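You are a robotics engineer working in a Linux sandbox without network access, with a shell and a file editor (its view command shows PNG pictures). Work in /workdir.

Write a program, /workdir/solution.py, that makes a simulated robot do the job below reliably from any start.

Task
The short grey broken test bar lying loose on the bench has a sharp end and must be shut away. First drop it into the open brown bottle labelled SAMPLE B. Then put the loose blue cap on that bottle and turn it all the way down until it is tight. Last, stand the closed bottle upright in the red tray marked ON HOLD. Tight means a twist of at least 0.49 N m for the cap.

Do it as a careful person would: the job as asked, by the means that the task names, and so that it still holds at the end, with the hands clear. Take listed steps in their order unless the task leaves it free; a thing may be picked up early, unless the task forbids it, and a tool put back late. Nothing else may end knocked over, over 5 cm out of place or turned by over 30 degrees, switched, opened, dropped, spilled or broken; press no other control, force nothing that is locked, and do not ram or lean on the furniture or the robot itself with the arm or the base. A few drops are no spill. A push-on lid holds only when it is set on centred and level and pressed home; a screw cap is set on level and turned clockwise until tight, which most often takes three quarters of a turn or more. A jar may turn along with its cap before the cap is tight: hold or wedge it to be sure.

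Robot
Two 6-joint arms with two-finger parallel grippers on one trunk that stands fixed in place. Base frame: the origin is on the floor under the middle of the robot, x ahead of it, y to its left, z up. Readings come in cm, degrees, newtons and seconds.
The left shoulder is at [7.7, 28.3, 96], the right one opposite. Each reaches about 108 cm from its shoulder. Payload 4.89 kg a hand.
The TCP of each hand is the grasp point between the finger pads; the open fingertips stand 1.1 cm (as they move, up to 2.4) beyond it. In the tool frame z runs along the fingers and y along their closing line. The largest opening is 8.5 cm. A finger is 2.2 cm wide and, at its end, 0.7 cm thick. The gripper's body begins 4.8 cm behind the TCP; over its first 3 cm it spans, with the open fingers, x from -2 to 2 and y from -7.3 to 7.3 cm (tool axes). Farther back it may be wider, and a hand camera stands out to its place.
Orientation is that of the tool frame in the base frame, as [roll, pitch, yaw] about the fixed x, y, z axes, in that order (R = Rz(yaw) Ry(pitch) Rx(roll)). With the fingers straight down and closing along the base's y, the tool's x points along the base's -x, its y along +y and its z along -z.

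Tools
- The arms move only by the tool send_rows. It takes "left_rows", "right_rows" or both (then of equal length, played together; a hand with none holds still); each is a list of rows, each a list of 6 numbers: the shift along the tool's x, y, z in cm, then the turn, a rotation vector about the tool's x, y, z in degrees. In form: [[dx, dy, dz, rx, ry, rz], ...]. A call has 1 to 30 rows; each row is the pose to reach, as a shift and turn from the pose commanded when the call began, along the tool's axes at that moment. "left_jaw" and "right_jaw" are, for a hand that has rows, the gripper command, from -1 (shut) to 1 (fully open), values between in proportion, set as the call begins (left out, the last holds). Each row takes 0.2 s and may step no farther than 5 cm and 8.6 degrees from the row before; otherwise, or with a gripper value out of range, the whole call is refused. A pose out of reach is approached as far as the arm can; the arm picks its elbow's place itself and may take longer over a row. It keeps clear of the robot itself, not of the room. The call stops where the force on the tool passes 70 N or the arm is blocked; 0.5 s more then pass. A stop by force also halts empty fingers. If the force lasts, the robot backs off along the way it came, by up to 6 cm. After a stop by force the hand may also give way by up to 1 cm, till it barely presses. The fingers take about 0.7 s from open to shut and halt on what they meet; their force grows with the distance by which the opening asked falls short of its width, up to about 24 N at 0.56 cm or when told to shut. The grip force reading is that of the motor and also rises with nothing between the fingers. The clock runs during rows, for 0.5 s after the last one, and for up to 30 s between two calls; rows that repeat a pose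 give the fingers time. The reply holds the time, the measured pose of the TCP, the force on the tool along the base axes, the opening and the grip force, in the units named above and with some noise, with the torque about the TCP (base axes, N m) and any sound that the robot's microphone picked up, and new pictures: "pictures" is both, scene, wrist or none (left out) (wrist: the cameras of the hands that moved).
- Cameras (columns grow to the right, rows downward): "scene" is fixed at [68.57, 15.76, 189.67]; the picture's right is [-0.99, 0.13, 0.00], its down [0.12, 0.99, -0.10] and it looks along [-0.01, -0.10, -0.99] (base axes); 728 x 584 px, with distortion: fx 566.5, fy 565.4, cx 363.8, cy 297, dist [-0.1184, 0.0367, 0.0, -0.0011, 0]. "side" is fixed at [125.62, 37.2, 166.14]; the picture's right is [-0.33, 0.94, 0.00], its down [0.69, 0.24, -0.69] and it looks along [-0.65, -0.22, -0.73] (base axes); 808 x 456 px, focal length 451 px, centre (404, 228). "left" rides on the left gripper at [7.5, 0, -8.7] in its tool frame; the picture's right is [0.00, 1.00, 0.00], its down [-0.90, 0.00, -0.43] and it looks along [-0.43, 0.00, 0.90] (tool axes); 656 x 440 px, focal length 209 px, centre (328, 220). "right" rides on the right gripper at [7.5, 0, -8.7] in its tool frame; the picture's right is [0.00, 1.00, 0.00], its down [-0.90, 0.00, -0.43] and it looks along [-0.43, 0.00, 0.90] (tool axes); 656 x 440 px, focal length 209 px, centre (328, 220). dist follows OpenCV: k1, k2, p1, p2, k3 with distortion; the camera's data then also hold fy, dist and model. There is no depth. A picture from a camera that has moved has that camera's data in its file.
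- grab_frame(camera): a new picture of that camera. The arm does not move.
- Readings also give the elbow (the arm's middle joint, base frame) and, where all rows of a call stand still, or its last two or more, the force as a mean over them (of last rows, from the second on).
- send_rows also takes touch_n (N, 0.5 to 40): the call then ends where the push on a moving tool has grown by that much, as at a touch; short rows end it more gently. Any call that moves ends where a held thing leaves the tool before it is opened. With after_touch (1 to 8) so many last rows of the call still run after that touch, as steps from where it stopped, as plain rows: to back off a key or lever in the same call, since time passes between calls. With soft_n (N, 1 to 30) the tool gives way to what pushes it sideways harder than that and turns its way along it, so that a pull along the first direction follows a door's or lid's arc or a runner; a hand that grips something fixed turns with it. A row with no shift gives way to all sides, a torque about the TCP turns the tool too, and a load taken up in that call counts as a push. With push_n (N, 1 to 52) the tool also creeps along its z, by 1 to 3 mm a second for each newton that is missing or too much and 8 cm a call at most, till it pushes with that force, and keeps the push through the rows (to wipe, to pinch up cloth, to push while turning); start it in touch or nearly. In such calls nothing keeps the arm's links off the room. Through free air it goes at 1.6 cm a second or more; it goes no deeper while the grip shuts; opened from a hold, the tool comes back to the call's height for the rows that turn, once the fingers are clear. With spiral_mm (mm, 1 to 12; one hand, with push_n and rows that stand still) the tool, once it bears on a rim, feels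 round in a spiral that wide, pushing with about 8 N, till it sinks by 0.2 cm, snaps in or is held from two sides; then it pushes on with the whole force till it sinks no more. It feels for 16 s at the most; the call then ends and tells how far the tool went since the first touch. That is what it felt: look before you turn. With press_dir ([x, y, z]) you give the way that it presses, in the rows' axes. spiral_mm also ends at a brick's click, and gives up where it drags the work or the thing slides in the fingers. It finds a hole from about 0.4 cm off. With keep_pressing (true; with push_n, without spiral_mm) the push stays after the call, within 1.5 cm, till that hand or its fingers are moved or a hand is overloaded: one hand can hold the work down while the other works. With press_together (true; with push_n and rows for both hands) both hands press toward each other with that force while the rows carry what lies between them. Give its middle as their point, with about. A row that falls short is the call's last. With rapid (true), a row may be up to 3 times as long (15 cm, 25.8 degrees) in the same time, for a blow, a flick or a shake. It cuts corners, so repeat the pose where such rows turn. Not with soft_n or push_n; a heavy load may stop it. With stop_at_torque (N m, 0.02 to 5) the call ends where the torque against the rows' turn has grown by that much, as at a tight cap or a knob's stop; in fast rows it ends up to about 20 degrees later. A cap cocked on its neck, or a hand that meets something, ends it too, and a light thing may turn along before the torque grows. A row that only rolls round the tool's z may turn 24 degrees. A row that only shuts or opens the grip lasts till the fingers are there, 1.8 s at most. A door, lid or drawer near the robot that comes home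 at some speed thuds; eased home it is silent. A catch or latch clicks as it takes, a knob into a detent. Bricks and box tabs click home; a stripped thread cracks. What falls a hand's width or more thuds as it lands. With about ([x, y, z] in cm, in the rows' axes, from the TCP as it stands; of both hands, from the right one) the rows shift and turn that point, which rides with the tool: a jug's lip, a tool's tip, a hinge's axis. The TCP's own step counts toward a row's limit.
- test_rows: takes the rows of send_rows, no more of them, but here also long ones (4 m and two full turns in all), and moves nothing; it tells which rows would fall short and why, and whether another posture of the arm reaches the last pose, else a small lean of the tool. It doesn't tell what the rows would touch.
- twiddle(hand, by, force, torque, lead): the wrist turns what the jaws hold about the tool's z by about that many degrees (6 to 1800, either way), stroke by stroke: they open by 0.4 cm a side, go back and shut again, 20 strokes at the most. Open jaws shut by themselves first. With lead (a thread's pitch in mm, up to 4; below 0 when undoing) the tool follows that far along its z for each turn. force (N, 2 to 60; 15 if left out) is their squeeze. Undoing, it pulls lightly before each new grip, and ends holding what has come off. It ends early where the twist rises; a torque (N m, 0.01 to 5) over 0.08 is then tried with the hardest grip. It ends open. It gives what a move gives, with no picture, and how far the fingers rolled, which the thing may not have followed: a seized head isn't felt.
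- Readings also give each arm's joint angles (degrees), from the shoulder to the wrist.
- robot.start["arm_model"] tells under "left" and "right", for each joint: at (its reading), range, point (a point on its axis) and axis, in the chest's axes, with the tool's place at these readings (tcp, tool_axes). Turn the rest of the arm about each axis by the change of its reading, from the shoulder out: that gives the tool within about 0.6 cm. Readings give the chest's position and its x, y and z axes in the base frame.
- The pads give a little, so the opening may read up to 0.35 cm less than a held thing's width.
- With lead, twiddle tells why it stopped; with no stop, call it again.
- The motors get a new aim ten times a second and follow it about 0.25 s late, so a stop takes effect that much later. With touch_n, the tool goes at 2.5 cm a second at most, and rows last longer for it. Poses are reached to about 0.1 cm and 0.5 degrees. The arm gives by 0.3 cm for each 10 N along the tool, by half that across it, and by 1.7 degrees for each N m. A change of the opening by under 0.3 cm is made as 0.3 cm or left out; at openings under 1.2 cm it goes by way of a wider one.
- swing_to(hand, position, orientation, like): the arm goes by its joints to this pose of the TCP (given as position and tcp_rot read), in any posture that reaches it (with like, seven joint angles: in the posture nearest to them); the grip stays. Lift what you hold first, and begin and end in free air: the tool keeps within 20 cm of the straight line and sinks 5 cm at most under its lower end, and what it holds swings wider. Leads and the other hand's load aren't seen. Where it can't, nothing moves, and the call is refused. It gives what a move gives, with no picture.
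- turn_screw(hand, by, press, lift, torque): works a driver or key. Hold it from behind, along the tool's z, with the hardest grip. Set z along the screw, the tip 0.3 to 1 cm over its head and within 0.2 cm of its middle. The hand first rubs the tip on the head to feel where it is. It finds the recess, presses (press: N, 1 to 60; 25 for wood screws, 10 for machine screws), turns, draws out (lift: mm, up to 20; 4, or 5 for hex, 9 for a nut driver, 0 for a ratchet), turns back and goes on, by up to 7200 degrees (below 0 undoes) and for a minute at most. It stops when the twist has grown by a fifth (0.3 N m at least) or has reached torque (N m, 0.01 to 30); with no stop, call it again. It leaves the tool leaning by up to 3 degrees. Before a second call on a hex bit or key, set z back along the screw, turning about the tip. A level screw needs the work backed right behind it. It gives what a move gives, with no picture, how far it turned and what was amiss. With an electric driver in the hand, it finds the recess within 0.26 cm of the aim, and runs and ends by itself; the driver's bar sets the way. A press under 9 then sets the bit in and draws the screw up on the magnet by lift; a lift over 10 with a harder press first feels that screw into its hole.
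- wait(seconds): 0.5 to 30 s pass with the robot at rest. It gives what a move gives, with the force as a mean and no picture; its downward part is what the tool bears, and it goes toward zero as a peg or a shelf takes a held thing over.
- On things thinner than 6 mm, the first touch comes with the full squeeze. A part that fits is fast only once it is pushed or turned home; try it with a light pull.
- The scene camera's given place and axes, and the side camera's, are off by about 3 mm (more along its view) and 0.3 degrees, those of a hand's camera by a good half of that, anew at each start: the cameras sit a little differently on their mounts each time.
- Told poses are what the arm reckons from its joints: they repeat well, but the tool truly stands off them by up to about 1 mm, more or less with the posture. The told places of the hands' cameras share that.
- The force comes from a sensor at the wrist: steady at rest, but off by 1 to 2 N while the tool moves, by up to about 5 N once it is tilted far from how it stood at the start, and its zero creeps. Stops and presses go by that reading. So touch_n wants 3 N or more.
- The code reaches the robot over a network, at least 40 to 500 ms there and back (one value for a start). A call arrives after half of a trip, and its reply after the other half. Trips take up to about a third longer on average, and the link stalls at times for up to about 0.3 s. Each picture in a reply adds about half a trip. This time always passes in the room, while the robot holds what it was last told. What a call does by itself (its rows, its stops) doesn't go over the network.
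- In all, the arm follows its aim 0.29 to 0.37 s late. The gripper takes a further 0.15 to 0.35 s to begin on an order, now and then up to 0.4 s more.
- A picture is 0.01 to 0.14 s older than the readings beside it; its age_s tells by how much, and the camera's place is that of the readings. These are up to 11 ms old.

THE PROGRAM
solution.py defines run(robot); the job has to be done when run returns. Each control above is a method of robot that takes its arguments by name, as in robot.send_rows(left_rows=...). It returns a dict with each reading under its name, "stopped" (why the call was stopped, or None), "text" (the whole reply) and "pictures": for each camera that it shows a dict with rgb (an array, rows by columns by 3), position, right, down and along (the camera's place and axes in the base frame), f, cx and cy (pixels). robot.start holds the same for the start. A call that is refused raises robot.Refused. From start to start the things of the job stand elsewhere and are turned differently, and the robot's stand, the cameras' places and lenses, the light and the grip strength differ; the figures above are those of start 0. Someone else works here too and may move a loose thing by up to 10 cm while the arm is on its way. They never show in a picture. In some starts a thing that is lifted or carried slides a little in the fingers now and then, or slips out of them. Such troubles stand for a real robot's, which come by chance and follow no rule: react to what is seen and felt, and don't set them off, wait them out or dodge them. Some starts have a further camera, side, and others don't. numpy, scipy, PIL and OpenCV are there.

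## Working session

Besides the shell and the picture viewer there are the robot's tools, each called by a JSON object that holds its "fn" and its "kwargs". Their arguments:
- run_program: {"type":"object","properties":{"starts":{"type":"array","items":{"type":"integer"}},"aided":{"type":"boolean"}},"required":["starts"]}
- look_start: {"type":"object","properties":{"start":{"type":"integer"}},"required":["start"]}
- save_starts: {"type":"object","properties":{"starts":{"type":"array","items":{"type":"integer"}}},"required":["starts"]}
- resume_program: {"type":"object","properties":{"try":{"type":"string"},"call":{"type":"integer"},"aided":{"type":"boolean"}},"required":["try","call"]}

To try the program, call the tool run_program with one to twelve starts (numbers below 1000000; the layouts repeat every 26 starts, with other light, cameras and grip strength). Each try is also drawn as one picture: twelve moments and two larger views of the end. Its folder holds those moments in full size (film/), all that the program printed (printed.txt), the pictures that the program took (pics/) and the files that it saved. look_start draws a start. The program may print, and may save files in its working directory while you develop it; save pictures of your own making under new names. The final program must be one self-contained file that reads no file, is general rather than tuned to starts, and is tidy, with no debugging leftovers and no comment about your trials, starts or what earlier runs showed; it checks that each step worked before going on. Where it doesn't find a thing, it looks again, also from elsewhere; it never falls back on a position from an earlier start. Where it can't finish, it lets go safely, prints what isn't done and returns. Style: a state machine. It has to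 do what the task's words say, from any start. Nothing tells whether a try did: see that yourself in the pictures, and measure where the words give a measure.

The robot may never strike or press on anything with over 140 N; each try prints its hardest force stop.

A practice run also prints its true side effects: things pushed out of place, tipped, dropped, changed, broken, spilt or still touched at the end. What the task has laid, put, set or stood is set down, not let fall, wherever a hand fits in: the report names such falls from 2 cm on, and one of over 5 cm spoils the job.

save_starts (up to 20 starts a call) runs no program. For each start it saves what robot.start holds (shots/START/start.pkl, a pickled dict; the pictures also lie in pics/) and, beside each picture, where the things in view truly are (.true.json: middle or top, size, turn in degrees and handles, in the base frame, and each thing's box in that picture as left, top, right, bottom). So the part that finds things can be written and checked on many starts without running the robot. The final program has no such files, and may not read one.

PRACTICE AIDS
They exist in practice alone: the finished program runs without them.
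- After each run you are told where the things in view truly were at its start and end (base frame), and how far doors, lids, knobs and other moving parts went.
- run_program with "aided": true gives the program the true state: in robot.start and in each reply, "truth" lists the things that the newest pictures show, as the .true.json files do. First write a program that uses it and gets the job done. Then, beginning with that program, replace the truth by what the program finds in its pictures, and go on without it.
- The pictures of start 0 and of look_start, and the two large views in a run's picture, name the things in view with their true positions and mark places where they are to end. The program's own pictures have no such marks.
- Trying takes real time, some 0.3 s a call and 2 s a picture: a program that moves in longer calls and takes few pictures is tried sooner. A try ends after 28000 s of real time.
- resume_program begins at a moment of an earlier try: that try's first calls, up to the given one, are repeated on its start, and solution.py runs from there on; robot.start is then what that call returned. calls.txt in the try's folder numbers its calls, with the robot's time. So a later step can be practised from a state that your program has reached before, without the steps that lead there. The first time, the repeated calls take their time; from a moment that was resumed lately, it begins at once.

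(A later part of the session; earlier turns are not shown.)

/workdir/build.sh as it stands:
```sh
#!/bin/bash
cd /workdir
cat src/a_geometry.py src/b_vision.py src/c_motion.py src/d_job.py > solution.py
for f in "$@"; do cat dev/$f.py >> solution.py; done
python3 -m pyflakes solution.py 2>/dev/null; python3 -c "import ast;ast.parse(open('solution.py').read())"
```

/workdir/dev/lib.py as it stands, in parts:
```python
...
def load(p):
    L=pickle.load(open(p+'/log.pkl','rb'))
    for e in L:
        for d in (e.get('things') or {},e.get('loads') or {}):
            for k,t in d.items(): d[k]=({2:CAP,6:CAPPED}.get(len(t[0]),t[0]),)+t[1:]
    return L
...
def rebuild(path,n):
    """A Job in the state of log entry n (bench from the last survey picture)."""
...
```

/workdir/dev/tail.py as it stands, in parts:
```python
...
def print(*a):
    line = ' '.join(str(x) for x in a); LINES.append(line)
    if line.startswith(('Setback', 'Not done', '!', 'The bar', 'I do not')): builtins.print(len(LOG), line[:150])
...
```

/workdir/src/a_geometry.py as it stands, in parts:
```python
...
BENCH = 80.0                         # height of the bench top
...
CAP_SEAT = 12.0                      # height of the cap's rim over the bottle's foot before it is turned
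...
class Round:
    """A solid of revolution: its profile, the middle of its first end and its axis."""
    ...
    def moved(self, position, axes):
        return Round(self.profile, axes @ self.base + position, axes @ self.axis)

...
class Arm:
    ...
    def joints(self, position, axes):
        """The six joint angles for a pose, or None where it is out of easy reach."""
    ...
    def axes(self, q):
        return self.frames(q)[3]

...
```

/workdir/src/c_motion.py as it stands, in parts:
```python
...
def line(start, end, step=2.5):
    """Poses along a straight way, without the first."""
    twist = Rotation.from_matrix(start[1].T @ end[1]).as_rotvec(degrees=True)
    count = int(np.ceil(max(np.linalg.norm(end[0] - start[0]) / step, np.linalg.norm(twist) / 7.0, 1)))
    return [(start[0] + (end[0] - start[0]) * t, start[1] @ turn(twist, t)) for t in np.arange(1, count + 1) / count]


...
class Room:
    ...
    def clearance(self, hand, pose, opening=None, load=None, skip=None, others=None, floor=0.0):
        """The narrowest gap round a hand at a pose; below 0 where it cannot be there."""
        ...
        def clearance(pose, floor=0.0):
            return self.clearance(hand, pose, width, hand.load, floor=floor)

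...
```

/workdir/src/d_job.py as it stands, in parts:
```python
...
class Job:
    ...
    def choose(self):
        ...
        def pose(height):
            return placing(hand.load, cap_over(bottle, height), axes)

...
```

```bash
cd /workdir && python3 - <<'E'
from dev.lib import *
for p in sorted(glob.glob('runs/0*_start*')):
    if not os.path.exists(p+'/log.pkl') or p<'runs/016': continue
    L=load(p)
    s=[e for e in L if 'set_cap' in e['who'] and 'feel' in e['who']]; t=[e for e in L if 'turn_cap' in e['who']]
    if not s or not t: continue
    e=s[-1]; h,=e['loads']; ld=Round(*e['loads'][h])
    ex=lambda e: round(float(ld.moved(*pose(e,h)).base[2]-BENCH-CAP_SEAT),2)
    nxt=L[e['n']+1]
    g=[x for x in L[:e['n']] if 'close_on' in x['who']][-1]
    print(p[5:],'touch',ex(e),'next',nxt['who'][1] if 'push_n' in nxt['args'] else '-',ex(nxt),'first rolls',ex(L[e['n']+3]),ex(L[e['n']+5]),'grip z',pose(g,h)[0][2], 'end z',pose(t[-4],h)[0][2]) if abs(ex(nxt))>0.15 or p>'runs/025' else None
E
```

```text
022_start53 touch -0.15 next - -0.16 first rolls -0.2 -0.23 grip z 82.5 end z 94.21
025_start1066 touch 1.59 next set_cap 0.04 first rolls 0.01 -0.04 grip z 82.56 end z 94.15
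025_start2067 touch 0.05 next - 0.05 first rolls -0.02 -0.06 grip z 82.49 end z 94.13
025_start3068 touch 1.61 next set_cap 0.04 first rolls 0.02 -0.02 grip z 82.58 end z 94.24
025_start4069 touch 1.58 next set_cap 0.03 first rolls 0.0 -0.06 grip z 82.52 end z 94.19
025_start58 touch 0.04 next - 0.04 first rolls 0.0 -0.02 grip z 82.61 end z 94.12
025_start59 touch 0.05 next - 0.06 first rolls 0.0 -0.03 grip z 82.47 end z 94.22
025_start60 touch 1.59 next set_cap 0.02 first rolls -0.01 -0.03 grip z 82.54 end z 94.19
025_start61 touch 1.59 next set_cap 0.02 first rolls -0.01 -0.03 grip z 82.6 end z 94.17
025_start62 touch 1.6 next set_cap 0.04 first rolls 0.01 -0.02 grip z 82.56 end z 94.22
025_start63 touch 0.02 next - 0.03 first rolls -0.01 -0.04 grip z 82.54 end z 94.19
025_start64 touch 1.58 next set_cap 0.01 first rolls -0.01 -0.05 grip z 82.59 end z 94.19
025_start65 touch 1.63 next set_cap 0.08 first rolls 0.03 0.0 grip z 82.54 end z 94.17
```

```bash
cd /workdir && ./build.sh tail; python3 -c "
import random; random.seed(5)
print([random.randrange(100,38000)*26+k for k in range(26)])"
```

```text
[437840, 613497, 905738, 52003, 795994, 426951, 90954, 269861, 195502, 636099, 801850, 422745, 651390, 929123, 176346, 980553, 427456, 24951, 371896, 698067, 478836, 312853, 666194, 274557, 125188, 239069]
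```

{"fn": "run_program", "kwargs": {"starts": [613497,905738,52003,795994,426951,90954,269861,195502,636099,801850,422745,651390]}}

```text
start 613497: the program ran to its end; ended at 275 s after 118 calls; force stops 0; side effects: none; picture: runs/026_start613497/film.png
truly, at the start (base frame, cm): pulled bar half middle [75.0, 22.0, 80.8], turned 90.0 degrees; lab bottle middle [66.7, 25.9, 86.8], turned 53.0 degrees; red hold tray middle [104.1, 14.1, 81.5], turned 105.0 degrees
truly, at the end (base frame, cm): lab bottle middle [103.5, 14.3, 87.2], turned 52.0 degrees; red hold tray middle [104.1, 14.1, 81.5], turned 105.0 degrees
truly, parts that move: third gauging bench drawer slides from 0 (shut) to 380 (open) mm: 0 at the start, 0 to 0 on the way, 0 at the end; fourth gauging bench top drawer slides from 0 (shut) to 380 (open) mm: 0 at the start, 0 to 0 on the way, 0 at the end

start 905738: the program ran to its end; ended at 238 s after 106 calls; force stops 0; side effects: none; picture: runs/026_start905738/film.png
truly, at the start (base frame, cm): pulled bar half middle [75.0, 17.0, 80.8], turned 90.0 degrees; lab bottle middle [68.2, 13.5, 86.8], turned 179.0 degrees; red hold tray middle [92.0, 7.5, 81.5], turned -116.0 degrees; cap middle [77.0, -10.0, 81.3], turned 90.0 degrees
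truly, at the end (base frame, cm): lab bottle middle [91.0, 8.0, 87.2], turned 178.0 degrees; red hold tray middle [92.0, 7.5, 81.5], turned -116.0 degrees
truly, parts that move: third gauging bench drawer slides from 0 (shut) to 380 (open) mm: 0 at the start, 0 to 0 on the way, 0 at the end; fourth gauging bench top drawer slides from 0 (shut) to 380 (open) mm: 0 at the start, 0 to 0 on the way, 0 at the end; fourth gauging bench middle drawer slides from 0 (shut) to 380 (open) mm: 0 at the start, 0 to 0 on the way, 0 at the end

start 52003: the program ran to its end; ended at 223 s after 104 calls; force stops 0; side effects: none; picture: runs/026_start52003/film.png
truly, at the start (base frame, cm): pulled bar half middle [75.0, 22.0, 80.8], turned 90.0 degrees; lab bottle middle [79.0, 7.6, 86.8], turned 7.0 degrees; red hold tray middle [99.2, 12.4, 81.5], turned -26.0 degrees
truly, at the end (base frame, cm): lab bottle middle [98.6, 12.7, 87.2], turned 15.0 degrees; red hold tray middle [99.2, 12.4, 81.5], turned -26.0 degrees
truly, parts that move: third gauging bench drawer slides from 0 (shut) to 380 (open) mm: 0 at the start, 0 to 0 on the way, 0 at the end

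start 795994: the program ran to its end; ended at 214 s after 105 calls; force stops 0; side effects: none; picture: runs/026_start795994/film.png
truly, at the start (base frame, cm): pulled bar half middle [75.0, 17.1, 80.8], turned 90.0 degrees; lab bottle middle [64.2, 5.8, 86.8], turned -40.0 degrees; red hold tray middle [95.3, 10.6, 81.5], turned 73.0 degrees
truly, at the end (base frame, cm): lab bottle middle [94.6, 10.6, 87.2], turned -31.0 degrees; red hold tray middle [95.3, 10.6, 81.5], turned 73.0 degrees
truly, parts that move: third gauging bench drawer slides from 0 (shut) to 380 (open) mm: 0 at the start, 0 to 0 on the way, 0 at the end; fourth gauging bench top drawer slides from 0 (shut) to 380 (open) mm: 0 at the start, 0 to 0 on the way, 0 at the end; fourth gauging bench middle drawer slides from 0 (shut) to 380 (open) mm: 0 at the start, 0 to 0 on the way, 0 at the end

start 426951: the program ran to its end; ended at 275 s after 123 calls; force stops 0; side effects: none; picture: runs/026_start426951/film.png
truly, at the start (base frame, cm): pulled bar half middle [75.0, 22.0, 80.8], turned 90.0 degrees; lab bottle middle [88.1, -3.9, 86.8], turned -1.0 degrees; red hold tray middle [101.3, 16.4, 81.5], turned 41.0 degrees
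truly, at the end (base frame, cm): lab bottle middle [100.3, 16.2, 87.2], turned 1.0 degrees; red hold tray middle [101.3, 16.4, 81.5], turned 41.0 degrees
truly, parts that move: third gauging bench drawer slides from 0 (shut) to 380 (open) mm: 0 at the start, 0 to 0 on the way, 0 at the end; fourth gauging bench top drawer slides from 0 (shut) to 380 (open) mm: 0 at the start, 0 to 0 on the way, 0 at the end; fourth gauging bench middle drawer slides from 0 (shut) to 380 (open) mm: 0 at the start, 0 to 0 on the way, 0 at the end

start 90954: the program ran to its end; ended at 229 s after 105 calls; force stops 0; side effects: none; picture: runs/026_start90954/film.png
truly, at the start (base frame, cm): pulled bar half middle [75.0, 22.0, 80.8], turned 90.0 degrees; lab bottle middle [74.4, 3.4, 86.8], turned 8.0 degrees; red hold tray middle [102.4, 17.7, 81.5], turned 163.0 degrees
truly, at the end (base frame, cm): lab bottle middle [102.3, 17.0, 87.2], turned 30.0 degrees; red hold tray middle [102.4, 17.7, 81.5], turned 163.0 degrees
truly, parts that move: third gauging bench drawer slides from 0 (shut) to 380 (open) mm: 0 at the start, 0 to 0 on the way, 0 at the end; fourth gauging bench top drawer slides from 0 (shut) to 380 (open) mm: 0 at the start, 0 to 0 on the way, 0 at the end; fourth gauging bench middle drawer slides from 0 (shut) to 380 (open) mm: 0 at the start, 0 to 0 on the way, 0 at the end

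start 269861: the program ran to its end; ended at 232 s after 106 calls; force stops 0; side effects: none; picture: runs/026_start269861/film.png
truly, at the start (base frame, cm): pulled bar half middle [75.0, 12.0, 80.8], turned 90.0 degrees; lab bottle middle [72.5, 1.2, 86.8], turned 170.0 degrees; red hold tray middle [102.5, 4.5, 81.5], turned 152.0 degrees
truly, at the end (base frame, cm): lab bottle middle [102.1, 5.3, 87.2], turned 174.0 degrees; red hold tray middle [102.5, 4.5, 81.5], turned 152.0 degrees
truly, parts that move: third gauging bench drawer slides from 0 (shut) to 380 (open) mm: 0 at the start, 0 to 0 on the way, 0 at the end; fourth gauging bench top drawer slides from 0 (shut) to 380 (open) mm: 0 at the start, 0 to 0 on the way, 0 at the end; fourth gauging bench middle drawer slides from 0 (shut) to 380 (open) mm: 0 at the start, 0 to 0 on the way, 0 at the end

start 195502: the program ran to its end; ended at 221 s after 106 calls; force stops 0; side effects: none; picture: runs/026_start195502/film.png
truly, at the start (base frame, cm): pulled bar half middle [75.0, 17.1, 80.8], turned 90.0 degrees; lab bottle middle [64.2, -6.5, 86.8], turned -131.0 degrees; red hold tray middle [91.8, 6.0, 81.5], turned -75.0 degrees
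truly, at the end (base frame, cm): lab bottle middle [91.0, 5.7, 87.2], turned -135.0 degrees; red hold tray middle [91.8, 6.0, 81.5], turned -75.0 degrees
truly, parts that move: third gauging bench drawer slides from 0 (shut) to 380 (open) mm: 0 at the start, 0 to 0 on the way, 0 at the end; fourth gauging bench top drawer slides from 0 (shut) to 380 (open) mm: 0 at the start, 0 to 0 on the way, 0 at the end; fourth gauging bench middle drawer slides from 0 (shut) to 380 (open) mm: 0 at the start, 0 to 0 on the way, 0 at the end

start 636099: the program ran to its end; ended at 228 s after 106 calls; force stops 0; side effects: none; picture: runs/026_start636099/film.png
truly, at the start (base frame, cm): pulled bar half middle [75.0, 22.0, 80.8], turned 90.0 degrees; lab bottle middle [71.0, 7.9, 86.8], turned 80.0 degrees; red hold tray middle [98.8, 12.2, 81.5], turned 164.0 degrees
truly, at the end (base frame, cm): lab bottle middle [98.7, 12.6, 87.2], turned 87.0 degrees; red hold tray middle [98.8, 12.2, 81.5], turned 164.0 degrees
truly, parts that move: third gauging bench drawer slides from 0 (shut) to 380 (open) mm: 0 at the start, 0 to 0 on the way, 0 at the end; fourth gauging bench top drawer slides from 0 (shut) to 380 (open) mm: 0 at the start, 0 to 0 on the way, 0 at the end; fourth gauging bench middle drawer slides from 0 (shut) to 380 (open) mm: 0 at the start, 0 to 0 on the way, 0 at the end

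start 801850: the program ran to its end; ended at 417 s after 156 calls; force stops 0; side effects: none; picture: runs/026_start801850/film.png
truly, at the start (base frame, cm): pulled bar half middle [75.0, 22.0, 80.8], turned 90.0 degrees; lab bottle middle [66.6, 0.7, 86.8], turned 55.0 degrees; red hold tray middle [90.9, 11.8, 81.5], turned -79.0 degrees
truly, at the end (base frame, cm): lab bottle middle [90.3, 12.4, 87.2], turned 66.0 degrees; red hold tray middle [90.9, 11.8, 81.5], turned -79.0 degrees
truly, parts that move: third gauging bench drawer slides from 0 (shut) to 380 (open) mm: 0 at the start, 0 to 0 on the way, 0 at the end; fourth gauging bench top drawer slides from 0 (shut) to 380 (open) mm: 0 at the start, 0 to 0 on the way, 0 at the end; fourth gauging bench middle drawer slides from 0 (shut) to 380 (open) mm: 0 at the start, 0 to 0 on the way, 0 at the end
66 Setback in set_cap: the cap does not go over the neck.

start 422745: the program ran to its end; ended at 228 s after 106 calls; force stops 0; side effects: none; picture: runs/026_start422745/film.png
truly, at the start (base frame, cm): pulled bar half middle [80.0, 17.0, 80.8], turned 90.0 degrees; lab bottle middle [71.6, -10.0, 86.8], turned 69.0 degrees; red hold tray middle [99.3, 9.4, 81.5], turned -78.0 degrees
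truly, at the end (base frame, cm): lab bottle middle [99.1, 9.1, 87.2], turned 70.0 degrees; red hold tray middle [99.3, 9.4, 81.5], turned -78.0 degrees
truly, parts that move: third gauging bench drawer slides from 0 (shut) to 380 (open) mm: 0 at the start, 0 to 0 on the way, 0 at the end; fourth gauging bench top drawer slides from 0 (shut) to 380 (open) mm: 0 at the start, 0 to 0 on the way, 0 at the end; fourth gauging bench middle drawer slides from 0 (shut) to 380 (open) mm: 0 at the start, 0 to 0 on the way, 0 at the end

start 651390: the program ran to its end; ended at 265 s after 121 calls; force stops 0; side effects: none; picture: runs/026_start651390/film.png
truly, at the start (base frame, cm): pulled bar half middle [75.0, 22.0, 80.8], turned 90.0 degrees; lab bottle middle [84.9, -1.5, 86.8], turned 99.0 degrees; red hold tray middle [90.5, 17.9, 81.5], turned -16.0 degrees
truly, at the end (base frame, cm): lab bottle middle [90.8, 17.8, 87.2], turned 105.0 degrees; red hold tray middle [90.5, 17.9, 81.5], turned -16.0 degrees
truly, parts that move: third gauging bench drawer slides from 0 (shut) to 380 (open) mm: 0 at the start, 0 to 0 on the way, 0 at the end; fourth gauging bench top drawer slides from 0 (shut) to 380 (open) mm: 0 at the start, 0 to 0 on the way, 0 at the end; fourth gauging bench middle drawer slides from 0 (shut) to 380 (open) mm: 0 at the start, 0 to 0 on the way, 0 at the end
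```

{"fn": "run_program", "kwargs": {"starts": [176346,980553,427456,24951,371896,698067,478836,312853,666194,274557,125188,239069]}}

```text
start 176346: the program ran to its end; ended at 305 s after 134 calls; force stops 0; side effects: none; picture: runs/027_start176346/film.png
truly, at the start (base frame, cm): pulled bar half middle [75.0, 12.0, 80.8], turned 90.0 degrees; lab bottle middle [85.6, -17.5, 86.8], turned 37.0 degrees; red hold tray middle [104.3, 2.1, 81.5], turned -100.0 degrees
truly, at the end (base frame, cm): lab bottle middle [103.9, 1.4, 87.2], turned 36.0 degrees; red hold tray middle [104.3, 2.1, 81.5], turned -100.0 degrees
truly, parts that move: third gauging bench drawer slides from 0 (shut) to 380 (open) mm: 0 at the start, 0 to 0 on the way, 0 at the end; fourth gauging bench top drawer slides from 0 (shut) to 380 (open) mm: 0 at the start, 0 to 0 on the way, 0 at the end; fourth gauging bench middle drawer slides from 0 (shut) to 380 (open) mm: 0 at the start, 0 to 0 on the way, 0 at the end
38 Setback in rearrange: the right hand lost what it held.

start 980553: the program ran to its end; ended at 221 s after 107 calls; force stops 0; side effects: none; picture: runs/027_start980553/film.png
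truly, at the start (base frame, cm): pulled bar half middle [75.0, 17.0, 80.8], turned 90.0 degrees; lab bottle middle [67.6, -17.2, 86.8], turned 97.0 degrees; red hold tray middle [100.1, 6.1, 81.5], turned 86.0 degrees
truly, at the end (base frame, cm): lab bottle middle [99.2, 6.6, 87.2], turned 99.0 degrees; red hold tray middle [100.1, 6.1, 81.5], turned 86.0 degrees
truly, parts that move: third gauging bench drawer slides from 0 (shut) to 380 (open) mm: 0 at the start, 0 to 0 on the way, 0 at the end; fourth gauging bench top drawer slides from 0 (shut) to 380 (open) mm: 0 at the start, 0 to 0 on the way, 0 at the end; fourth gauging bench middle drawer slides from 0 (shut) to 380 (open) mm: 0 at the start, 0 to 0 on the way, 0 at the end

start 427456: the program ran to its end; ended at 261 s after 121 calls; force stops 0; side effects: none; picture: runs/027_start427456/film.png
truly, at the start (base frame, cm): pulled bar half middle [80.0, 17.0, 80.8], turned 90.0 degrees; lab bottle middle [84.7, -18.0, 86.8], turned -176.0 degrees; red hold tray middle [97.0, 11.0, 81.5], turned 166.0 degrees
truly, at the end (base frame, cm): lab bottle middle [97.5, 11.6, 87.2], turned -153.0 degrees; red hold tray middle [97.0, 11.0, 81.5], turned 166.0 degrees
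truly, parts that move: third gauging bench drawer slides from 0 (shut) to 380 (open) mm: 0 at the start, 0 to 0 on the way, 0 at the end; fourth gauging bench top drawer slides from 0 (shut) to 380 (open) mm: 0 at the start, 0 to 0 on the way, 0 at the end; fourth gauging bench middle drawer slides from 0 (shut) to 380 (open) mm: 0 at the start, 0 to 0 on the way, 0 at the end

start 24951: the program ran to its end; ended at 344 s after 151 calls; force stops 0; side effects: none; picture: runs/027_start24951/film.png
truly, at the start (base frame, cm): pulled bar half middle [75.0, 22.1, 80.8], turned 90.0 degrees; lab bottle middle [68.5, -1.8, 86.8], turned 14.0 degrees; red hold tray middle [105.1, 14.2, 81.5], turned 15.0 degrees
truly, at the end (base frame, cm): lab bottle middle [104.7, 14.7, 87.2], turned 30.0 degrees; red hold tray middle [105.1, 14.2, 81.5], turned 15.0 degrees
truly, parts that move: third gauging bench drawer slides from 0 (shut) to 380 (open) mm: 0 at the start, 0 to 0 on the way, 0 at the end; fourth gauging bench top drawer slides from 0 (shut) to 380 (open) mm: 0 at the start, 0 to 0 on the way, 0 at the end
62 Setback in set_cap: the cap does not go over the neck.

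start 371896: the program ran to its end; ended at 228 s after 109 calls; force stops 0; side effects: none; picture: runs/027_start371896/film.png
truly, at the start (base frame, cm): pulled bar half middle [75.0, 17.0, 80.8], turned 90.0 degrees; lab bottle middle [64.3, -6.8, 86.8], turned 109.0 degrees; red hold tray middle [91.9, 12.3, 81.5], turned -80.0 degrees; cap middle [77.0, -10.0, 81.3], turned 90.0 degrees
truly, at the end (base frame, cm): lab bottle middle [91.9, 12.2, 87.2], turned 109.0 degrees; red hold tray middle [91.9, 12.3, 81.5], turned -80.0 degrees
truly, parts that move: third gauging bench drawer slides from 0 (shut) to 380 (open) mm: 0 at the start, 0 to 0 on the way, 0 at the end; fourth gauging bench top drawer slides from 0 (shut) to 380 (open) mm: 0 at the start, 0 to 0 on the way, 0 at the end; fourth gauging bench middle drawer slides from 0 (shut) to 380 (open) mm: 0 at the start, 0 to 0 on the way, 0 at the end

start 698067: the program ran to its end; ended at 272 s after 122 calls; force stops 0; side effects: none; picture: runs/027_start698067/film.png
truly, at the start (base frame, cm): pulled bar half middle [75.0, 12.0, 80.8], turned 90.0 degrees; lab bottle middle [86.1, -20.7, 86.8], turned -93.0 degrees; red hold tray middle [103.5, 6.0, 81.5], turned 24.0 degrees
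truly, at the end (base frame, cm): lab bottle middle [102.6, 6.3, 87.2], turned -74.0 degrees; red hold tray middle [103.5, 6.0, 81.5], turned 24.0 degrees
truly, parts that move: third gauging bench drawer slides from 0 (shut) to 380 (open) mm: 0 at the start, 0 to 0 on the way, 0 at the end; fourth gauging bench top drawer slides from 0 (shut) to 380 (open) mm: 0 at the start, 0 to 0 on the way, 0 at the end; fourth gauging bench middle drawer slides from 0 (shut) to 380 (open) mm: 0 at the start, 0 to 0 on the way, 0 at the end

start 478836: the program ran to its end; ended at 281 s after 131 calls; force stops 0; side effects: none; picture: runs/027_start478836/film.png
truly, at the start (base frame, cm): pulled bar half middle [75.0, 17.0, 80.8], turned 90.0 degrees; lab bottle middle [77.6, -17.6, 86.8], turned 10.0 degrees; red hold tray middle [100.1, 10.9, 81.5], turned 138.0 degrees
truly, at the end (base frame, cm): lab bottle middle [99.5, 10.7, 87.2], turned 60.0 degrees; red hold tray middle [100.1, 10.9, 81.5], turned 138.0 degrees
truly, parts that move: third gauging bench drawer slides from 0 (shut) to 380 (open) mm: 0 at the start, 0 to 0 on the way, 0 at the end; fourth gauging bench top drawer slides from 0 (shut) to 380 (open) mm: 0 at the start, 0 to 0 on the way, 0 at the end; fourth gauging bench middle drawer slides from 0 (shut) to 380 (open) mm: 0 at the start, 0 to 0 on the way, 0 at the end
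38 Setback in rearrange: the right hand lost what it held.

start 312853: the program ran to its end; ended at 244 s after 105 calls; force stops 0; side effects: none; picture: runs/027_start312853/film.png
truly, at the start (base frame, cm): pulled bar half middle [80.0, 22.1, 80.8], turned 90.0 degrees; lab bottle middle [72.6, 9.9, 86.8], turned 9.0 degrees; red hold tray middle [100.7, 12.5, 81.5], turned -47.0 degrees
truly, at the end (base frame, cm): lab bottle middle [99.7, 11.8, 87.2], turned 18.0 degrees; red hold tray middle [100.7, 12.5, 81.5], turned -47.0 degrees
truly, parts that move: third gauging bench drawer slides from 0 (shut) to 380 (open) mm: 0 at the start, 0 to 0 on the way, 0 at the end; fourth gauging bench top drawer slides from 0 (shut) to 380 (open) mm: 0 at the start, 0 to 0 on the way, 0 at the end; fourth gauging bench middle drawer slides from 0 (shut) to 380 (open) mm: 0 at the start, 0 to 0 on the way, 0 at the end

start 666194: the program ran to its end; ended at 302 s after 133 calls; force stops 0; side effects: none; picture: runs/027_start666194/film.png
truly, at the start (base frame, cm): pulled bar half middle [80.0, 12.0, 80.8], turned 90.0 degrees; lab bottle middle [91.3, -16.7, 86.8], turned -80.0 degrees; red hold tray middle [95.0, -1.0, 81.5], turned -163.0 degrees
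truly, at the end (base frame, cm): lab bottle middle [94.6, -1.3, 87.2], turned -84.0 degrees; red hold tray middle [95.0, -1.0, 81.5], turned -163.0 degrees
truly, parts that move: third gauging bench drawer slides from 0 (shut) to 380 (open) mm: 0 at the start, 0 to 0 on the way, 0 at the end; fourth gauging bench top drawer slides from 0 (shut) to 380 (open) mm: 0 at the start, 0 to 0 on the way, 0 at the end; fourth gauging bench middle drawer slides from 0 (shut) to 380 (open) mm: 0 at the start, 0 to 0 on the way, 0 at the end
38 Setback in rearrange: the right hand lost what it held.

start 274557: the program ran to its end; ended at 242 s after 105 calls; force stops 0; side effects: none; picture: runs/027_start274557/film.png
truly, at the start (base frame, cm): pulled bar half middle [75.0, 22.0, 80.8], turned 90.0 degrees; lab bottle middle [72.5, -12.8, 86.8], turned -13.0 degrees; red hold tray middle [93.1, 18.2, 81.5], turned -103.0 degrees
truly, at the end (base frame, cm): lab bottle middle [92.7, 17.9, 87.2], turned -17.0 degrees; red hold tray middle [93.1, 18.2, 81.5], turned -103.0 degrees
truly, parts that move: third gauging bench drawer slides from 0 (shut) to 380 (open) mm: 0 at the start, 0 to 0 on the way, 0 at the end; fourth gauging bench top drawer slides from 0 (shut) to 380 (open) mm: 0 at the start, 0 to 0 on the way, 0 at the end

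start 125188: the program ran to its end; ended at 111 s after 44 calls; force stops 0; side effects: none; picture: runs/027_start125188/film.png
truly, at the start (base frame, cm): pulled bar half middle [80.0, 22.1, 80.8], turned 90.0 degrees; lab bottle middle [76.7, 9.8, 86.8], turned -44.0 degrees; red hold tray middle [99.9, 13.6, 81.5], turned 148.0 degrees
truly, at the end (base frame, cm): pulled bar half middle [76.9, 9.9, 85.4], turned -21.0 degrees; lab bottle middle [76.7, 9.8, 86.8], turned -44.0 degrees; red hold tray middle [99.9, 13.6, 81.5], turned 148.0 degrees
truly, parts that move: third gauging bench drawer slides from 0 (shut) to 380 (open) mm: 0 at the start, 0 to 0 on the way, 0 at the end
28 Setback in rearrange: there is no clear way for the left hand.
29 Setback in rearrange: there is no clear way for the left hand.
30 Setback in rearrange: there is no clear way for the left hand.
31 Setback in rearrange: there is no clear way for the left hand.
32 Setback in rearrange: there is no clear way for the left hand.
33 Setback in rearrange: there is no clear way for the left hand.
34 Setback in rearrange: there is no clear way for the left hand.
35 Setback in rearrange: there is no clear way for the left hand.
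36 Setback in rearrange: there is no clear way for the left hand.
37 Setback in rearrange: there is no clear way for the left hand.
38 Setback in rearrange: there is no clear way for the left hand.
39 Setback in rearrange: there is no clear way for the left hand.
40 Setback in rearrange: there is no clear way for the left hand.
41 Setback in rearrange: there is no clear way for the left hand.
42 Setback in rearrange: there is no clear way for the left hand.
43 Setback in rearrange: there is no clear way for the left hand.
44 Setback in rearrange: there is no clear way for the left hand.
44 Not done: turn the cap tight.
44 Not done: stand the bottle in the red tray.
44 The bar was let go inside the mouth, but I could not see it in the bottle.

start 239069: the program ran to its end; ended at 305 s after 127 calls; force stops 0; side effects: none; picture: runs/027_start239069/film.png
truly, at the start (base frame, cm): pulled bar half middle [75.0, 12.0, 80.8], turned 90.0 degrees; lab bottle middle [68.9, 19.5, 86.8], turned -100.0 degrees; red hold tray middle [96.2, 6.1, 81.5], turned -17.0 degrees
truly, at the end (base frame, cm): lab bottle middle [96.0, 6.1, 87.2], turned -130.0 degrees; red hold tray middle [96.2, 6.1, 81.5], turned -17.0 degrees
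truly, parts that move: third gauging bench drawer slides from 0 (shut) to 380 (open) mm: 0 at the start, 0 to 0 on the way, 0 at the end; fourth gauging bench top drawer slides from 0 (shut) to 380 (open) mm: 0 at the start, 0 to 0 on the way, 0 at the end; fourth gauging bench middle drawer slides from 0 (shut) to 380 (open) mm: 0 at the start, 0 to 0 on the way, 0 at the end
7 Setback in rearrange: the bottle is not where it was.
```

```bash
cd /workdir && cut -c1-220 runs/027_start125188/dev.txt | head -34; python3 - <<'E'
from dev.lib import *
J,L=rebuild('runs/027_start125188',27)
J.bar_in=J.bar_dropped=True
print(J.choose(), J.plan)
tk,target=J.plan; hand,grip,az=tk; th=J.things[target.kind]
print(hand.name,grip.slant,grip.station,az,target.kind,target.middle,'least',J.room.least)
room=J.room
goal=grip.pose(th,az,grip.stand_off)
print('start',hand.pose[0],hand.joints,'goal',goal[0],hand.arm.joints(*goal))
print('clear start',room.clearance(hand,hand.pose,8.5),'goal',room.clearance(hand,goal,8.5))
first,last=hand.joints,hand.arm.joints(*goal)
for height in BENCH + np.array([23.0, 30.0, 17.0, 38.0, 11.0]):
    a, b = (np.r_[end[0][:2], max(end[0][2], height)] for end in (hand.pose, goal))
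    across = [(a + (b - a) * t, hand.arm.axes(first + (last - first) * t)) for t in np.arange(1, 21) / 20]
    down=line((b,goal[1]),goal)
    print(height,np.round([room.clearance(hand,p,8.5,floor=0.7) for p in across],1),np.round([room.clearance(hand,p,8.5) for p in down],1))
    print('   ',[hand.arm.joints(*p) for p in down][:1])
E
```

```text
SURVEY
   t 6.2 n 3 {'bottle': ([77.0, 9.4, 86.8], [0.0, 0.0, 1.0]), 'cap': ([82.2, -5.3, 81.3], [0.0, 0.0, 1.0]), 'bar': ([80.3, 21.6, 80.8], [-0.0, -1.0, 0.0])} tray [100.13  13.27] cap_on False
CHOOSE
   plan ('left', 100, 3.4, -15)
TAKE_BAR
   refit 5 mind_bottle bottle err None was None [array([0.99, 1.  ])]
   refit 7 take bar err None was None [array([0.99, 1.  ])]
AIM_BAR
   refit 17 triangulate bottle err None was None [array([0.85, 0.34])]
   refit 17 triangulate bottle err None was None [array([0.96, 1.  ])]
   held 19 belief err None true tilt None fit err None fit pitch -1.5
DROP_BAR
   refit 23 drop_bar bottle err None was None [array([0.97, 0.92])]
SURVEY
   t 68.8 n 28 {'bottle': ([77.0, 9.4, 86.8], [0.0, 0.0, 1.0]), 'cap': ([82.2, -5.3, 81.3], [0.0, 0.0, 1.0])} tray [100.12  13.28] cap_on False
CHOOSE
   plan [('left', 0, 1.3, 133), ([73.0, 24.0, 81.3], [0.0, 0.0, 1.0])]
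REARRANGE
Setback in rearrange: there is no clear way for the left hand.
RECOVER
SURVEY
   t 68.8 n 29 {'bottle': ([77.0, 9.4, 86.8], [0.0, 0.0, 1.0]), 'cap': ([82.2, -5.3, 81.3], [0.0, 0.0, 1.0])} tray [100.12  13.29] cap_on False
CHOOSE
   plan [('left', 0, 1.3, 133), ([73.0, 24.0, 81.3], [0.0, 0.0, 1.0])]
REARRANGE
Setback in rearrange: there is no clear way for the left hand.
RECOVER
SURVEY
   t 68.8 n 30 {'bottle': ([77.0, 9.4, 86.8], [0.0, 0.0, 1.0]), 'cap': ([82.2, -5.3, 81.3], [0.0, 0.0, 1.0])} tray [100.11  13.28] cap_on False
CHOOSE
   plan [('left', 0, 1.3, 133), ([73.0, 24.0, 81.3], [0.0, 0.0, 1.0])]
REARRANGE
Setback in rearrange: there is no clear way for the left hand.
RECOVER
State.REARRANGE (Taking(hand=<dev.lib.Hand object at 0x7f01ef4f8830>, grip=<dev.lib.Grip object at 0x7f01ef4c6dd0>, azimuth=132.76734329976142), <dev.lib.Round object at 0x7f01ef57e7b0>)
left 0 1.3 132.76734329976142 cap [82.  24.  81.3] least 1.2
start [ 40.11  42.04 115.16] [-23.1 -24.3 107.5  83.1  90.1 -23.4] goal [82.19 -5.28 87.53] [ 23.23  68.19  21.89  90.08  90.   156.  ]
clear start 34.02183347160583 goal 4.403328383373868
103.0 [35.8 37.3 37.6 34.5 31.4 28.5 25.6 22.9 20.4 18.  15.9 14.1 12.8 11.9 11.3 11.  11.2 12.  -inf -inf] [-inf -inf -inf -inf  8.5  6.4  4.4]
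    [None]
110.0 [35.8 37.3 38.2 35.2 32.4 29.8 27.2 24.9 22.8 20.9 19.3 18.1 17.3 16.8 16.5 16.5 16.8 -inf -inf -inf] [-inf -inf -inf -inf -inf -inf  9.1  6.7  4.4]
    [None]
97.0 [35.8 37.3 37.2 33.9 30.6 27.4 24.3 21.3 18.5 15.7 13.1 10.8  9.   7.7  6.8  6.4  6.9  8.3 10.2 -inf] [-inf  8.8  6.6  4.4]
    [None]
118.0 [35.9 37.4 38.6 37.5 35.  32.7 30.6 28.7 27.1 25.7 24.6 23.8 23.4 23.3 23.3 23.4 -inf -inf -inf -inf] [-inf -inf -inf -inf -inf -inf -inf -inf -inf -inf  8.8  6.5  4.4]
    [None]
91.0 [35.8 37.3 36.8 33.3 29.8 26.5 23.2 19.9 16.7 13.6 10.6  7.8  5.4  3.5  2.3  2.4  4.4  6.5  8.3  7.6] [6.  4.4]
    [array([ 23.23,  68.34,  19.06,  87.39,  90.  , 156.  ])]
```

```bash
cd /workdir && python3 - <<'E'
from dev.lib import *
for p in ('runs/026_start801850','runs/027_start24951'):
  L=load(p); print(p)
  idx=[e['n'] for e in L if 'inspect_bottle' in e['who']][0]
  for e in L[idx:idx+52]:
    r=e['readings']; b=e['things'].get('bottle'); c=e['things'].get('cap')
    who=[w for w in e['who'] if w not in('send','go','follow','wrapped','attempt','run','call','<module>','_run_code','_run_module_as_main')][:3]
    if 'park' in who or 'travel' in who: continue
    h=list(e['loads'])[0] if e['loads'] else None
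    if h: print(e['n'],who,'tcp',np.array(r[h+'_position']),r[h+'_gripper_width'],'F',np.array(r[h+'_contact_force']),'cap',Round(*e['loads'][h]).moved(*pose(e,h)).base)
    else: print(e['n'],who,'b',b and b[1][:2],'c',c and c[1][:2])
  t=[e for e in L if 'turn_cap' in e['who']][-4]; print('seat',t['readings']['left_position'],t['readings']['right_position'])
E
grep -E "@|Setback" runs/026_start801850/dev.txt runs/027_start24951/dev.txt | cut -c1-200
```

```text
runs/026_start801850
29 ['roll', 'inspect_bottle'] b [66.5   0.72] c [76.88 -4.84]
30 ['view', 'inspect_bottle'] b [66.5   0.72] c [76.88 -4.84]
31 ['roll', 'inspect_bottle'] b [66.65  0.49] c [76.88 -4.84]
32 ['view', 'inspect_bottle'] b [66.65  0.49] c [76.88 -4.84]
35 ['take', 'hold_bottle'] b [66.58  0.53] c [76.88 -4.84]
36 ['view', 'mind_bottle', 'take'] b [66.58  0.53] c [76.88 -4.84]
37 ['take', 'hold_bottle'] b [66.58  0.53] c [76.88 -4.84]
38 ['view', 'take', 'hold_bottle'] b [66.58  0.53] c [76.88 -4.84]
39 ['move', 'take', 'hold_bottle'] b [66.58  0.53] c [76.88 -4.84]
40 ['feel', 'close_in', 'take'] b [66.58  0.53] c [76.88 -4.84]
41 ['set_fingers', 'close_on', 'close_in'] b [66.58  0.53] c [76.88 -4.84]
42 ['take', 'pick_up', 'take_cap'] b [66.57  0.52] c [76.88 -4.84]
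43 ['take', 'pick_up', 'take_cap'] b [66.57  0.52] c [76.88 -4.84]
44 ['take', 'pick_up', 'take_cap'] b [66.57  0.52] c [76.88 -4.84]
45 ['view', 'take', 'pick_up'] b [66.57  0.52] c [76.88 -4.84]
46 ['move', 'take', 'pick_up'] b [66.57  0.52] c [76.94 -5.2 ]
47 ['feel', 'close_in', 'take'] b [66.57  0.52] c [76.94 -5.2 ]
48 ['set_fingers', 'close_on', 'close_in'] b [66.57  0.52] c [76.94 -5.2 ]
49 ['pick_up', 'take_cap'] tcp [76.97 -5.22 83.49] 4.64 F [ 0.2  1.  -0.4] cap [76.93 -5.21 80.98]
51 ['move', 'set_cap'] tcp [66.58  0.54 97.58] 4.56 F [-0.2  1.  -0.3] cap [66.56  0.54 95.07]
52 ['feel', 'set_cap'] tcp [66.59  0.58 95.18] 4.56 F [0.1 0.8 0.6] cap [66.55  0.58 92.67]
53 ['set_cap'] tcp [65.86  0.82 95.26] 4.56 F [ 9.  -4.1  7.9] cap [65.86  0.78 92.75]
54 ['move', 'set_cap'] tcp [65.53  0.99 97.12] 4.56 F [ 0.   1.1 -0.7] cap [65.49  1.   94.61]
55 ['move', 'set_cap'] tcp [65.9   0.8  97.61] 4.56 F [-0.3  0.8 -0.6] cap [65.91  0.76 95.1 ]
56 ['move', 'set_cap'] tcp [67.18  0.11 97.56] 4.56 F [-0.4  1.  -0.4] cap [67.13  0.12 95.05]
57 ['feel', 'set_cap'] tcp [67.18  0.1  97.  ] 4.56 F [0.3 0.8 1.1] cap [67.13  0.11 94.49]
58 ['set_cap'] tcp [66.64 -0.02 96.88] 4.56 F [ 1.4 -2.5  9. ] cap [66.6  -0.01 94.37]
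59 ['move', 'set_cap'] tcp [66.55  0.05 97.16] 4.56 F [-0.1  0.9 -0.8] cap [66.51  0.06 94.65]
60 ['move', 'set_cap'] tcp [66.66 -0.01 97.59] 4.56 F [-0.1  0.8 -1. ] cap [66.62 -0.   95.08]
61 ['move', 'set_cap'] tcp [66.01  0.89 97.57] 4.56 F [ 0.3  0.5 -0.1] cap [65.97  0.9  95.06]
62 ['feel', 'set_cap'] tcp [66.08  0.89 96.78] 4.56 F [-0.3  0.8 -0.1] cap [66.04  0.9  94.27]
63 ['set_cap'] tcp [66.44  0.3  96.77] 4.56 F [-2.7  5.4  7.3] cap [66.41  0.33 94.26]
64 ['move', 'set_cap'] tcp [66.47  0.1  97.21] 4.56 F [ 0.2  0.6 -1. ] cap [66.43  0.1  94.7 ]
65 ['move', 'set_cap'] tcp [66.52  0.33 97.6 ] 4.56 F [-0.3  1.  -0.6] cap [66.49  0.36 95.09]
66 ['set_fingers', 'release', 'let_go'] tcp [66.53  0.32 97.59] 4.56 F [-0.2  0.6 -0.5] cap [66.5   0.35 95.08]
67 ['draw_back', 'let_go', 'recover'] tcp [66.53  0.33 97.59] 4.56 F [-0.3  0.7 -0.8] cap [66.5   0.36 95.08]
69 ['view', 'views', 'survey'] tcp [66.53  0.32 97.58] 4.56 F [-0.4  1.  -0.9] cap [66.5   0.35 95.07]
70 ['view', 'views', 'survey'] tcp [66.53  0.32 97.58] 4.56 F [-0.4  1.  -0.9] cap [66.5   0.35 95.07]
72 ['feel', 'set_down', 'put_down'] tcp [70.   15.06 83.24] 4.56 F [-0.1  0.9  0.3] cap [69.96 15.06 80.73]
73 ['set_fingers', 'release', 'let_go'] b [66.67  0.71] c [70. 15.]
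74 ['draw_back', 'let_go', 'set_down'] b [66.67  0.71] c [70. 15.]
77 ['view', 'views', 'survey'] b [66.67  0.71] c [70. 15.]
79 ['view', 'inspect_bottle'] b [66.41  0.67] c [69.85 15.25]
seat [66.53, 0.65, 94.15] [66.11, 0.42, 85.78]
runs/027_start24951
29 ['roll', 'inspect_bottle'] b [68.88 -1.66] c [77.21 -4.76]
30 ['view', 'inspect_bottle'] b [68.88 -1.66] c [77.21 -4.76]
31 ['roll', 'inspect_bottle'] b [68.37 -2.11] c [77.21 -4.76]
32 ['view', 'inspect_bottle'] b [68.37 -2.11] c [77.21 -4.76]
34 ['take', 'hold_bottle'] b [68.44 -1.7 ] c [77.21 -4.76]
35 ['view', 'mind_bottle', 'take'] b [68.44 -1.7 ] c [77.21 -4.76]
36 ['take', 'hold_bottle'] b [68.44 -1.7 ] c [77.21 -4.76]
37 ['view', 'take', 'hold_bottle'] b [68.44 -1.7 ] c [77.21 -4.76]
38 ['move', 'take', 'hold_bottle'] b [68.44 -1.7 ] c [77.21 -4.76]
39 ['feel', 'close_in', 'take'] b [68.44 -1.7 ] c [77.21 -4.76]
40 ['set_fingers', 'close_on', 'close_in'] b [68.44 -1.7 ] c [77.21 -4.76]
41 ['take', 'pick_up', 'take_cap'] b [68.46 -1.74] c [77.21 -4.76]
42 ['take', 'pick_up', 'take_cap'] b [68.46 -1.74] c [77.21 -4.76]
43 ['take', 'pick_up', 'take_cap'] b [68.46 -1.74] c [77.21 -4.76]
44 ['view', 'take', 'pick_up'] b [68.46 -1.74] c [77.21 -4.76]
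45 ['move', 'take', 'pick_up'] b [68.46 -1.74] c [77.   -4.94]
46 ['feel', 'close_in', 'take'] b [68.46 -1.74] c [77.   -4.94]
47 ['set_fingers', 'close_on', 'close_in'] b [68.46 -1.74] c [77.   -4.94]
48 ['pick_up', 'take_cap'] tcp [77.01 -4.92 83.52] 4.64 F [-0.2 -0.7 -0.7] cap [77.01 -4.92 80.97]
50 ['move', 'set_cap'] tcp [68.45 -1.73 97.62] 4.6 F [-0.6 -0.8  0.1] cap [68.45 -1.74 95.07]
51 ['feel', 'set_cap'] tcp [68.53 -1.74 93.96] 4.6 F [-1.7  1.2  3. ] cap [68.52 -1.73 91.41]
52 ['move', 'set_cap'] tcp [68.51 -1.69 97.5 ] 4.6 F [-0.2 -0.2 -0.7] cap [68.5  -1.68 94.95]
53 ['move', 'set_cap'] tcp [68.51 -1.8  97.58] 4.6 F [-0.3 -0.1 -1. ] cap [68.5  -1.79 95.03]
54 ['move', 'set_cap'] tcp [69.07 -1.5  97.65] 4.6 F [-0.3 -1.1 -0.4] cap [69.07 -1.51 95.1 ]
55 ['feel', 'set_cap'] tcp [69.12 -1.49 95.77] 4.6 F [0.  0.  0.8] cap [69.12 -1.5  93.22]
56 ['set_cap'] tcp [68.44 -1.68 93.94] 4.6 F [ 1.5 -1.2  1.8] cap [68.45 -1.69 91.39]
57 ['move', 'set_cap'] tcp [68.45 -1.68 97.63] 4.6 F [-0.2 -0.8 -0.9] cap [68.46 -1.69 95.08]
58 ['move', 'set_cap'] tcp [67.78 -2.   97.68] 4.6 F [ 0.1 -0.2 -0.9] cap [67.79 -2.01 95.13]
59 ['feel', 'set_cap'] tcp [67.78 -1.95 95.78] 4.6 F [ 0.1 -1.   1.1] cap [67.79 -1.95 93.23]
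60 ['set_cap'] tcp [68.39 -1.7  93.91] 4.6 F [ 1.4 -0.2  1.5] cap [68.4  -1.71 91.36]
61 ['move', 'set_cap'] tcp [68.41 -1.73 97.67] 4.6 F [-0.2 -0.3 -0.3] cap [68.42 -1.74 95.12]
62 ['set_fingers', 'release', 'let_go'] tcp [68.41 -1.74 97.64] 4.6 F [-0.5 -0.3 -0.6] cap [68.42 -1.75 95.09]
63 ['draw_back', 'let_go', 'recover'] tcp [68.41 -1.74 97.64] 4.6 F [-0.3 -0.2 -0.4] cap [68.42 -1.75 95.09]
65 ['view', 'views', 'survey'] tcp [68.41 -1.74 97.64] 4.6 F [-0.3 -0.4 -0.8] cap [68.42 -1.75 95.09]
66 ['view', 'views', 'survey'] tcp [68.41 -1.74 97.64] 4.6 F [-0.3 -0.4 -0.8] cap [68.42 -1.75 95.09]
68 ['feel', 'set_down', 'put_down'] tcp [72.99 12.02 82.21] 4.6 F [ 0.1 -0.7  0.6] cap [73.   12.02 79.66]
69 ['set_fingers', 'release', 'let_go'] b [68.5  -1.82] c [73. 12.]
70 ['draw_back', 'let_go', 'set_down'] b [68.5  -1.82] c [73. 12.]
73 ['view', 'views', 'survey'] b [68.5  -1.82] c [73. 12.]
75 ['view', 'inspect_bottle'] b [68.81 -1.62] c [73.25 11.97]
76 ['roll', 'inspect_bottle'] b [68.31 -2.09] c [73.25 11.97]
77 ['view', 'inspect_bottle'] b [68.31 -2.09] c [73.25 11.97]
79 ['take', 'hold_bottle'] b [68.37 -1.71] c [73.25 11.97]
seat [68.37, -1.65, 94.17] [68.06, -1.91, 85.84]
runs/026_start801850/dev.txt:   @ 24 56.5 ['heard: thud']
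runs/026_start801850/dev.txt:   @ 54 149.9 ['the right tool went since the first touch: [-0.7, 0.26, 0.08]']
runs/026_start801850/dev.txt:   @ 59 173.3 ['the right tool went since the first touch: [-0.57, -0.11, -0.09]']
runs/026_start801850/dev.txt:   @ 64 197.0 ['the right tool went since the first touch: [0.34, -0.55, 0.02]']
runs/026_start801850/dev.txt:Setback in set_cap: the cap does not go over the neck.
runs/026_start801850/dev.txt:   @ 102 299.1 ['the left tool went since the first touch: [0.07, -0.07, -1.57]', 'stopped in row 3 (left hand): it sank and bears again, or is held from two sides; the co
runs/027_start24951/dev.txt:   @ 24 49.3 ['heard: thud']
runs/027_start24951/dev.txt:   @ 57 132.4 ['the left tool went since the first touch: [-0.66, -0.17, -1.83]', 'stopped in row 3 (left hand): it sank and bears again, or is held from two sides; the com
runs/027_start24951/dev.txt:   @ 61 153.4 ['the left tool went since the first touch: [0.6, 0.23, -1.84]', 'stopped in row 3 (left hand): it sank and bears again, or is held from two sides; the comman
runs/027_start24951/dev.txt:Setback in set_cap: the cap does not go over the neck.
```

```bash
cd /workdir && cat dev/t_plan.py; echo ------; cat dev/t_odd.py; python3 - <<'E'
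import pickle
st=pickle.load(open('/workdir/shots/24/start.pkl','rb')); print([k for k in st]); print(st['left_joint angles'])
E
```

```text
import sys; sys.path.insert(0,'/workdir')
from dev.lib import *
np.set_printoptions(precision=1, suppress=True)
def d(p):
    if isinstance(p, Taking): return (p.hand.name[0], p.grip.slant, p.azimuth and round(p.azimuth))
    if isinstance(p, Round): return p.middle.round(0).tolist()[:2]
    return [d(x) for x in p] if p else None
class Fake:
    class Refused(Exception): pass
    def __init__(s,st): s.start=st
    def grab_frame(s,camera): return {'pictures':{camera:s.start['pictures'][camera]}}
def put(J,h,pose):
    r=J.rig.readings; r[h.name+'_position']=pose[0]; r[h.name+'_tcp_rot']=Rotation.from_matrix(pose[1]).as_euler('xyz',degrees=True); r[h.name+'_joint angles']=np.insert(h.arm.joints(*pose),2,0)
def job(s):
    J=Job(Fake(pickle.load(open(f'shots/{s}/start.pkl','rb'))))
    J.park=lambda *a:None
    J.survey()
    for h in J.rig.hands: put(J,h,h.rest)
    return J
if __name__=='__main__':
  for s in range(int(sys.argv[1]),int(sys.argv[2])):
    J=job(s); out=f"{s} bot {J.things['bottle'].base[:2]}"; t0=time.time()
    for _ in range(8):
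        try: st=J.choose()
        except Setback as e: out+=' FAIL '+str(e); break
        out+=f' | {st.name[:6]} {d(J.plan)}'.replace("'",'')
        if st is State.REARRANGE: J.things[J.plan[1].kind]=J.plan[1]
        elif st is State.TAKE_BAR:
            h,g,_=J.plan; az=J.planner.insertion(h,g)[1]; put(J,h,g.pose(bar_over(J.things['bottle'],-2.5),az)); w=J.planner.watch_pose(h.other,az)
            out+=f' az {az:.0f} q {h.joints.round()} W {w and (round(azimuth_of(w[1][:,2])-az), round(apart(w[0],J.things["bottle"].base)))}'; put(J,h,h.rest)
            J.bar_in=True; del J.things['bar']
        elif st is State.INSPECT_BOTTLE: J.tight=J.cap_on=True; del J.things['cap']; J.things['bottle']=Round(CAPPED,J.things['bottle'].base,UP)
        else: break
    print(out,f'{time.time()-t0:.0f}s')
------
# offline: random odd postures; does the chain of plans reach the next main step?
import sys; sys.path.insert(0,'/workdir')
sys.argv+=['0']
from dev.t_plan import *
kind,seed,n=sys.argv[1],int(sys.argv[2]),int(sys.argv[3]); rng=np.random.default_rng(seed); res=[]
for s in rng.integers(0,26,n):
    J=job(s); T=J.things; t0=time.time(); b=T['bottle'].base
    for _ in range(99):
        c=(b[:2]+T['cap'].base[:2])/2 if kind!='bar' else (b[:2]+T['bar'].middle[:2])/2
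        x,y=c+rng.normal(0,7,2); az=rng.uniform(0,360)
        if kind=='cap': t=Round.lying(CAP,x,y,az) if rng.random()<.5 else Round.standing(CAP,x,y).reversed()
        if kind=='bar': t=Round.lying(BAR,x,y,az)
        if kind=='bottle': t=Round.lying(BOTTLE,x,y,az)
        if kind=='capped': t=Round.lying(CAPPED,x,y,az)
        sp=t.spheres()
        if J.room.gap(sp,t.kind)>0.1 and Plan.read(J.room.bench.to_edge,t.middle)>2: break
    T[t.kind]=t
    if kind in('cap','capped'): J.bar_in=True; del T['bar']
    if kind=='capped': J.tight=J.cap_on=True; del T['cap']
    out=f"{s} {t.middle[:2]} ax {t.axis} bot {b[:2]}"; ok=False
    for _ in range(6):
        t1=time.time()
        try: st=J.choose()
        except Setback as e: out+=' FAIL'; break
        if st is not State.REARRANGE: ok=True; break
        g=J.plan[1]; out+=f' | {g.kind} {d(J.plan[0])} {g.middle[:2]} {g.axis.round()} {time.time()-t1:.0f}s'.replace("'",''); T[g.kind]=g
    res.append((ok,_))
    if not ok or _>2 or time.time()-t0>20: print('OK ' if ok else 'BAD',out[:250])
print(kind,'ok',sum(r[0] for r in res),'of',n,'steps',np.bincount([r[1] for r in res if r[0]]))
['stopped', 'text', 'clock', 'left_position', 'left_tcp_rot', 'left_contact_force', 'left_moment', 'left_gripper_width', 'left_gripper_force', 'left_joint angles', 'left_elbow', 'right_position', 'right_tcp_rot', 'right_contact_force', 'right_moment', 'right_gripper_width', 'right_gripper_force', 'right_joint angles', 'right_elbow', 'chest position', 'chest axes', 'pictures', 'arm_model']
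[5.1, -4.4, 0.0, 88.4, 84.1, 90.0, 5.1]
```

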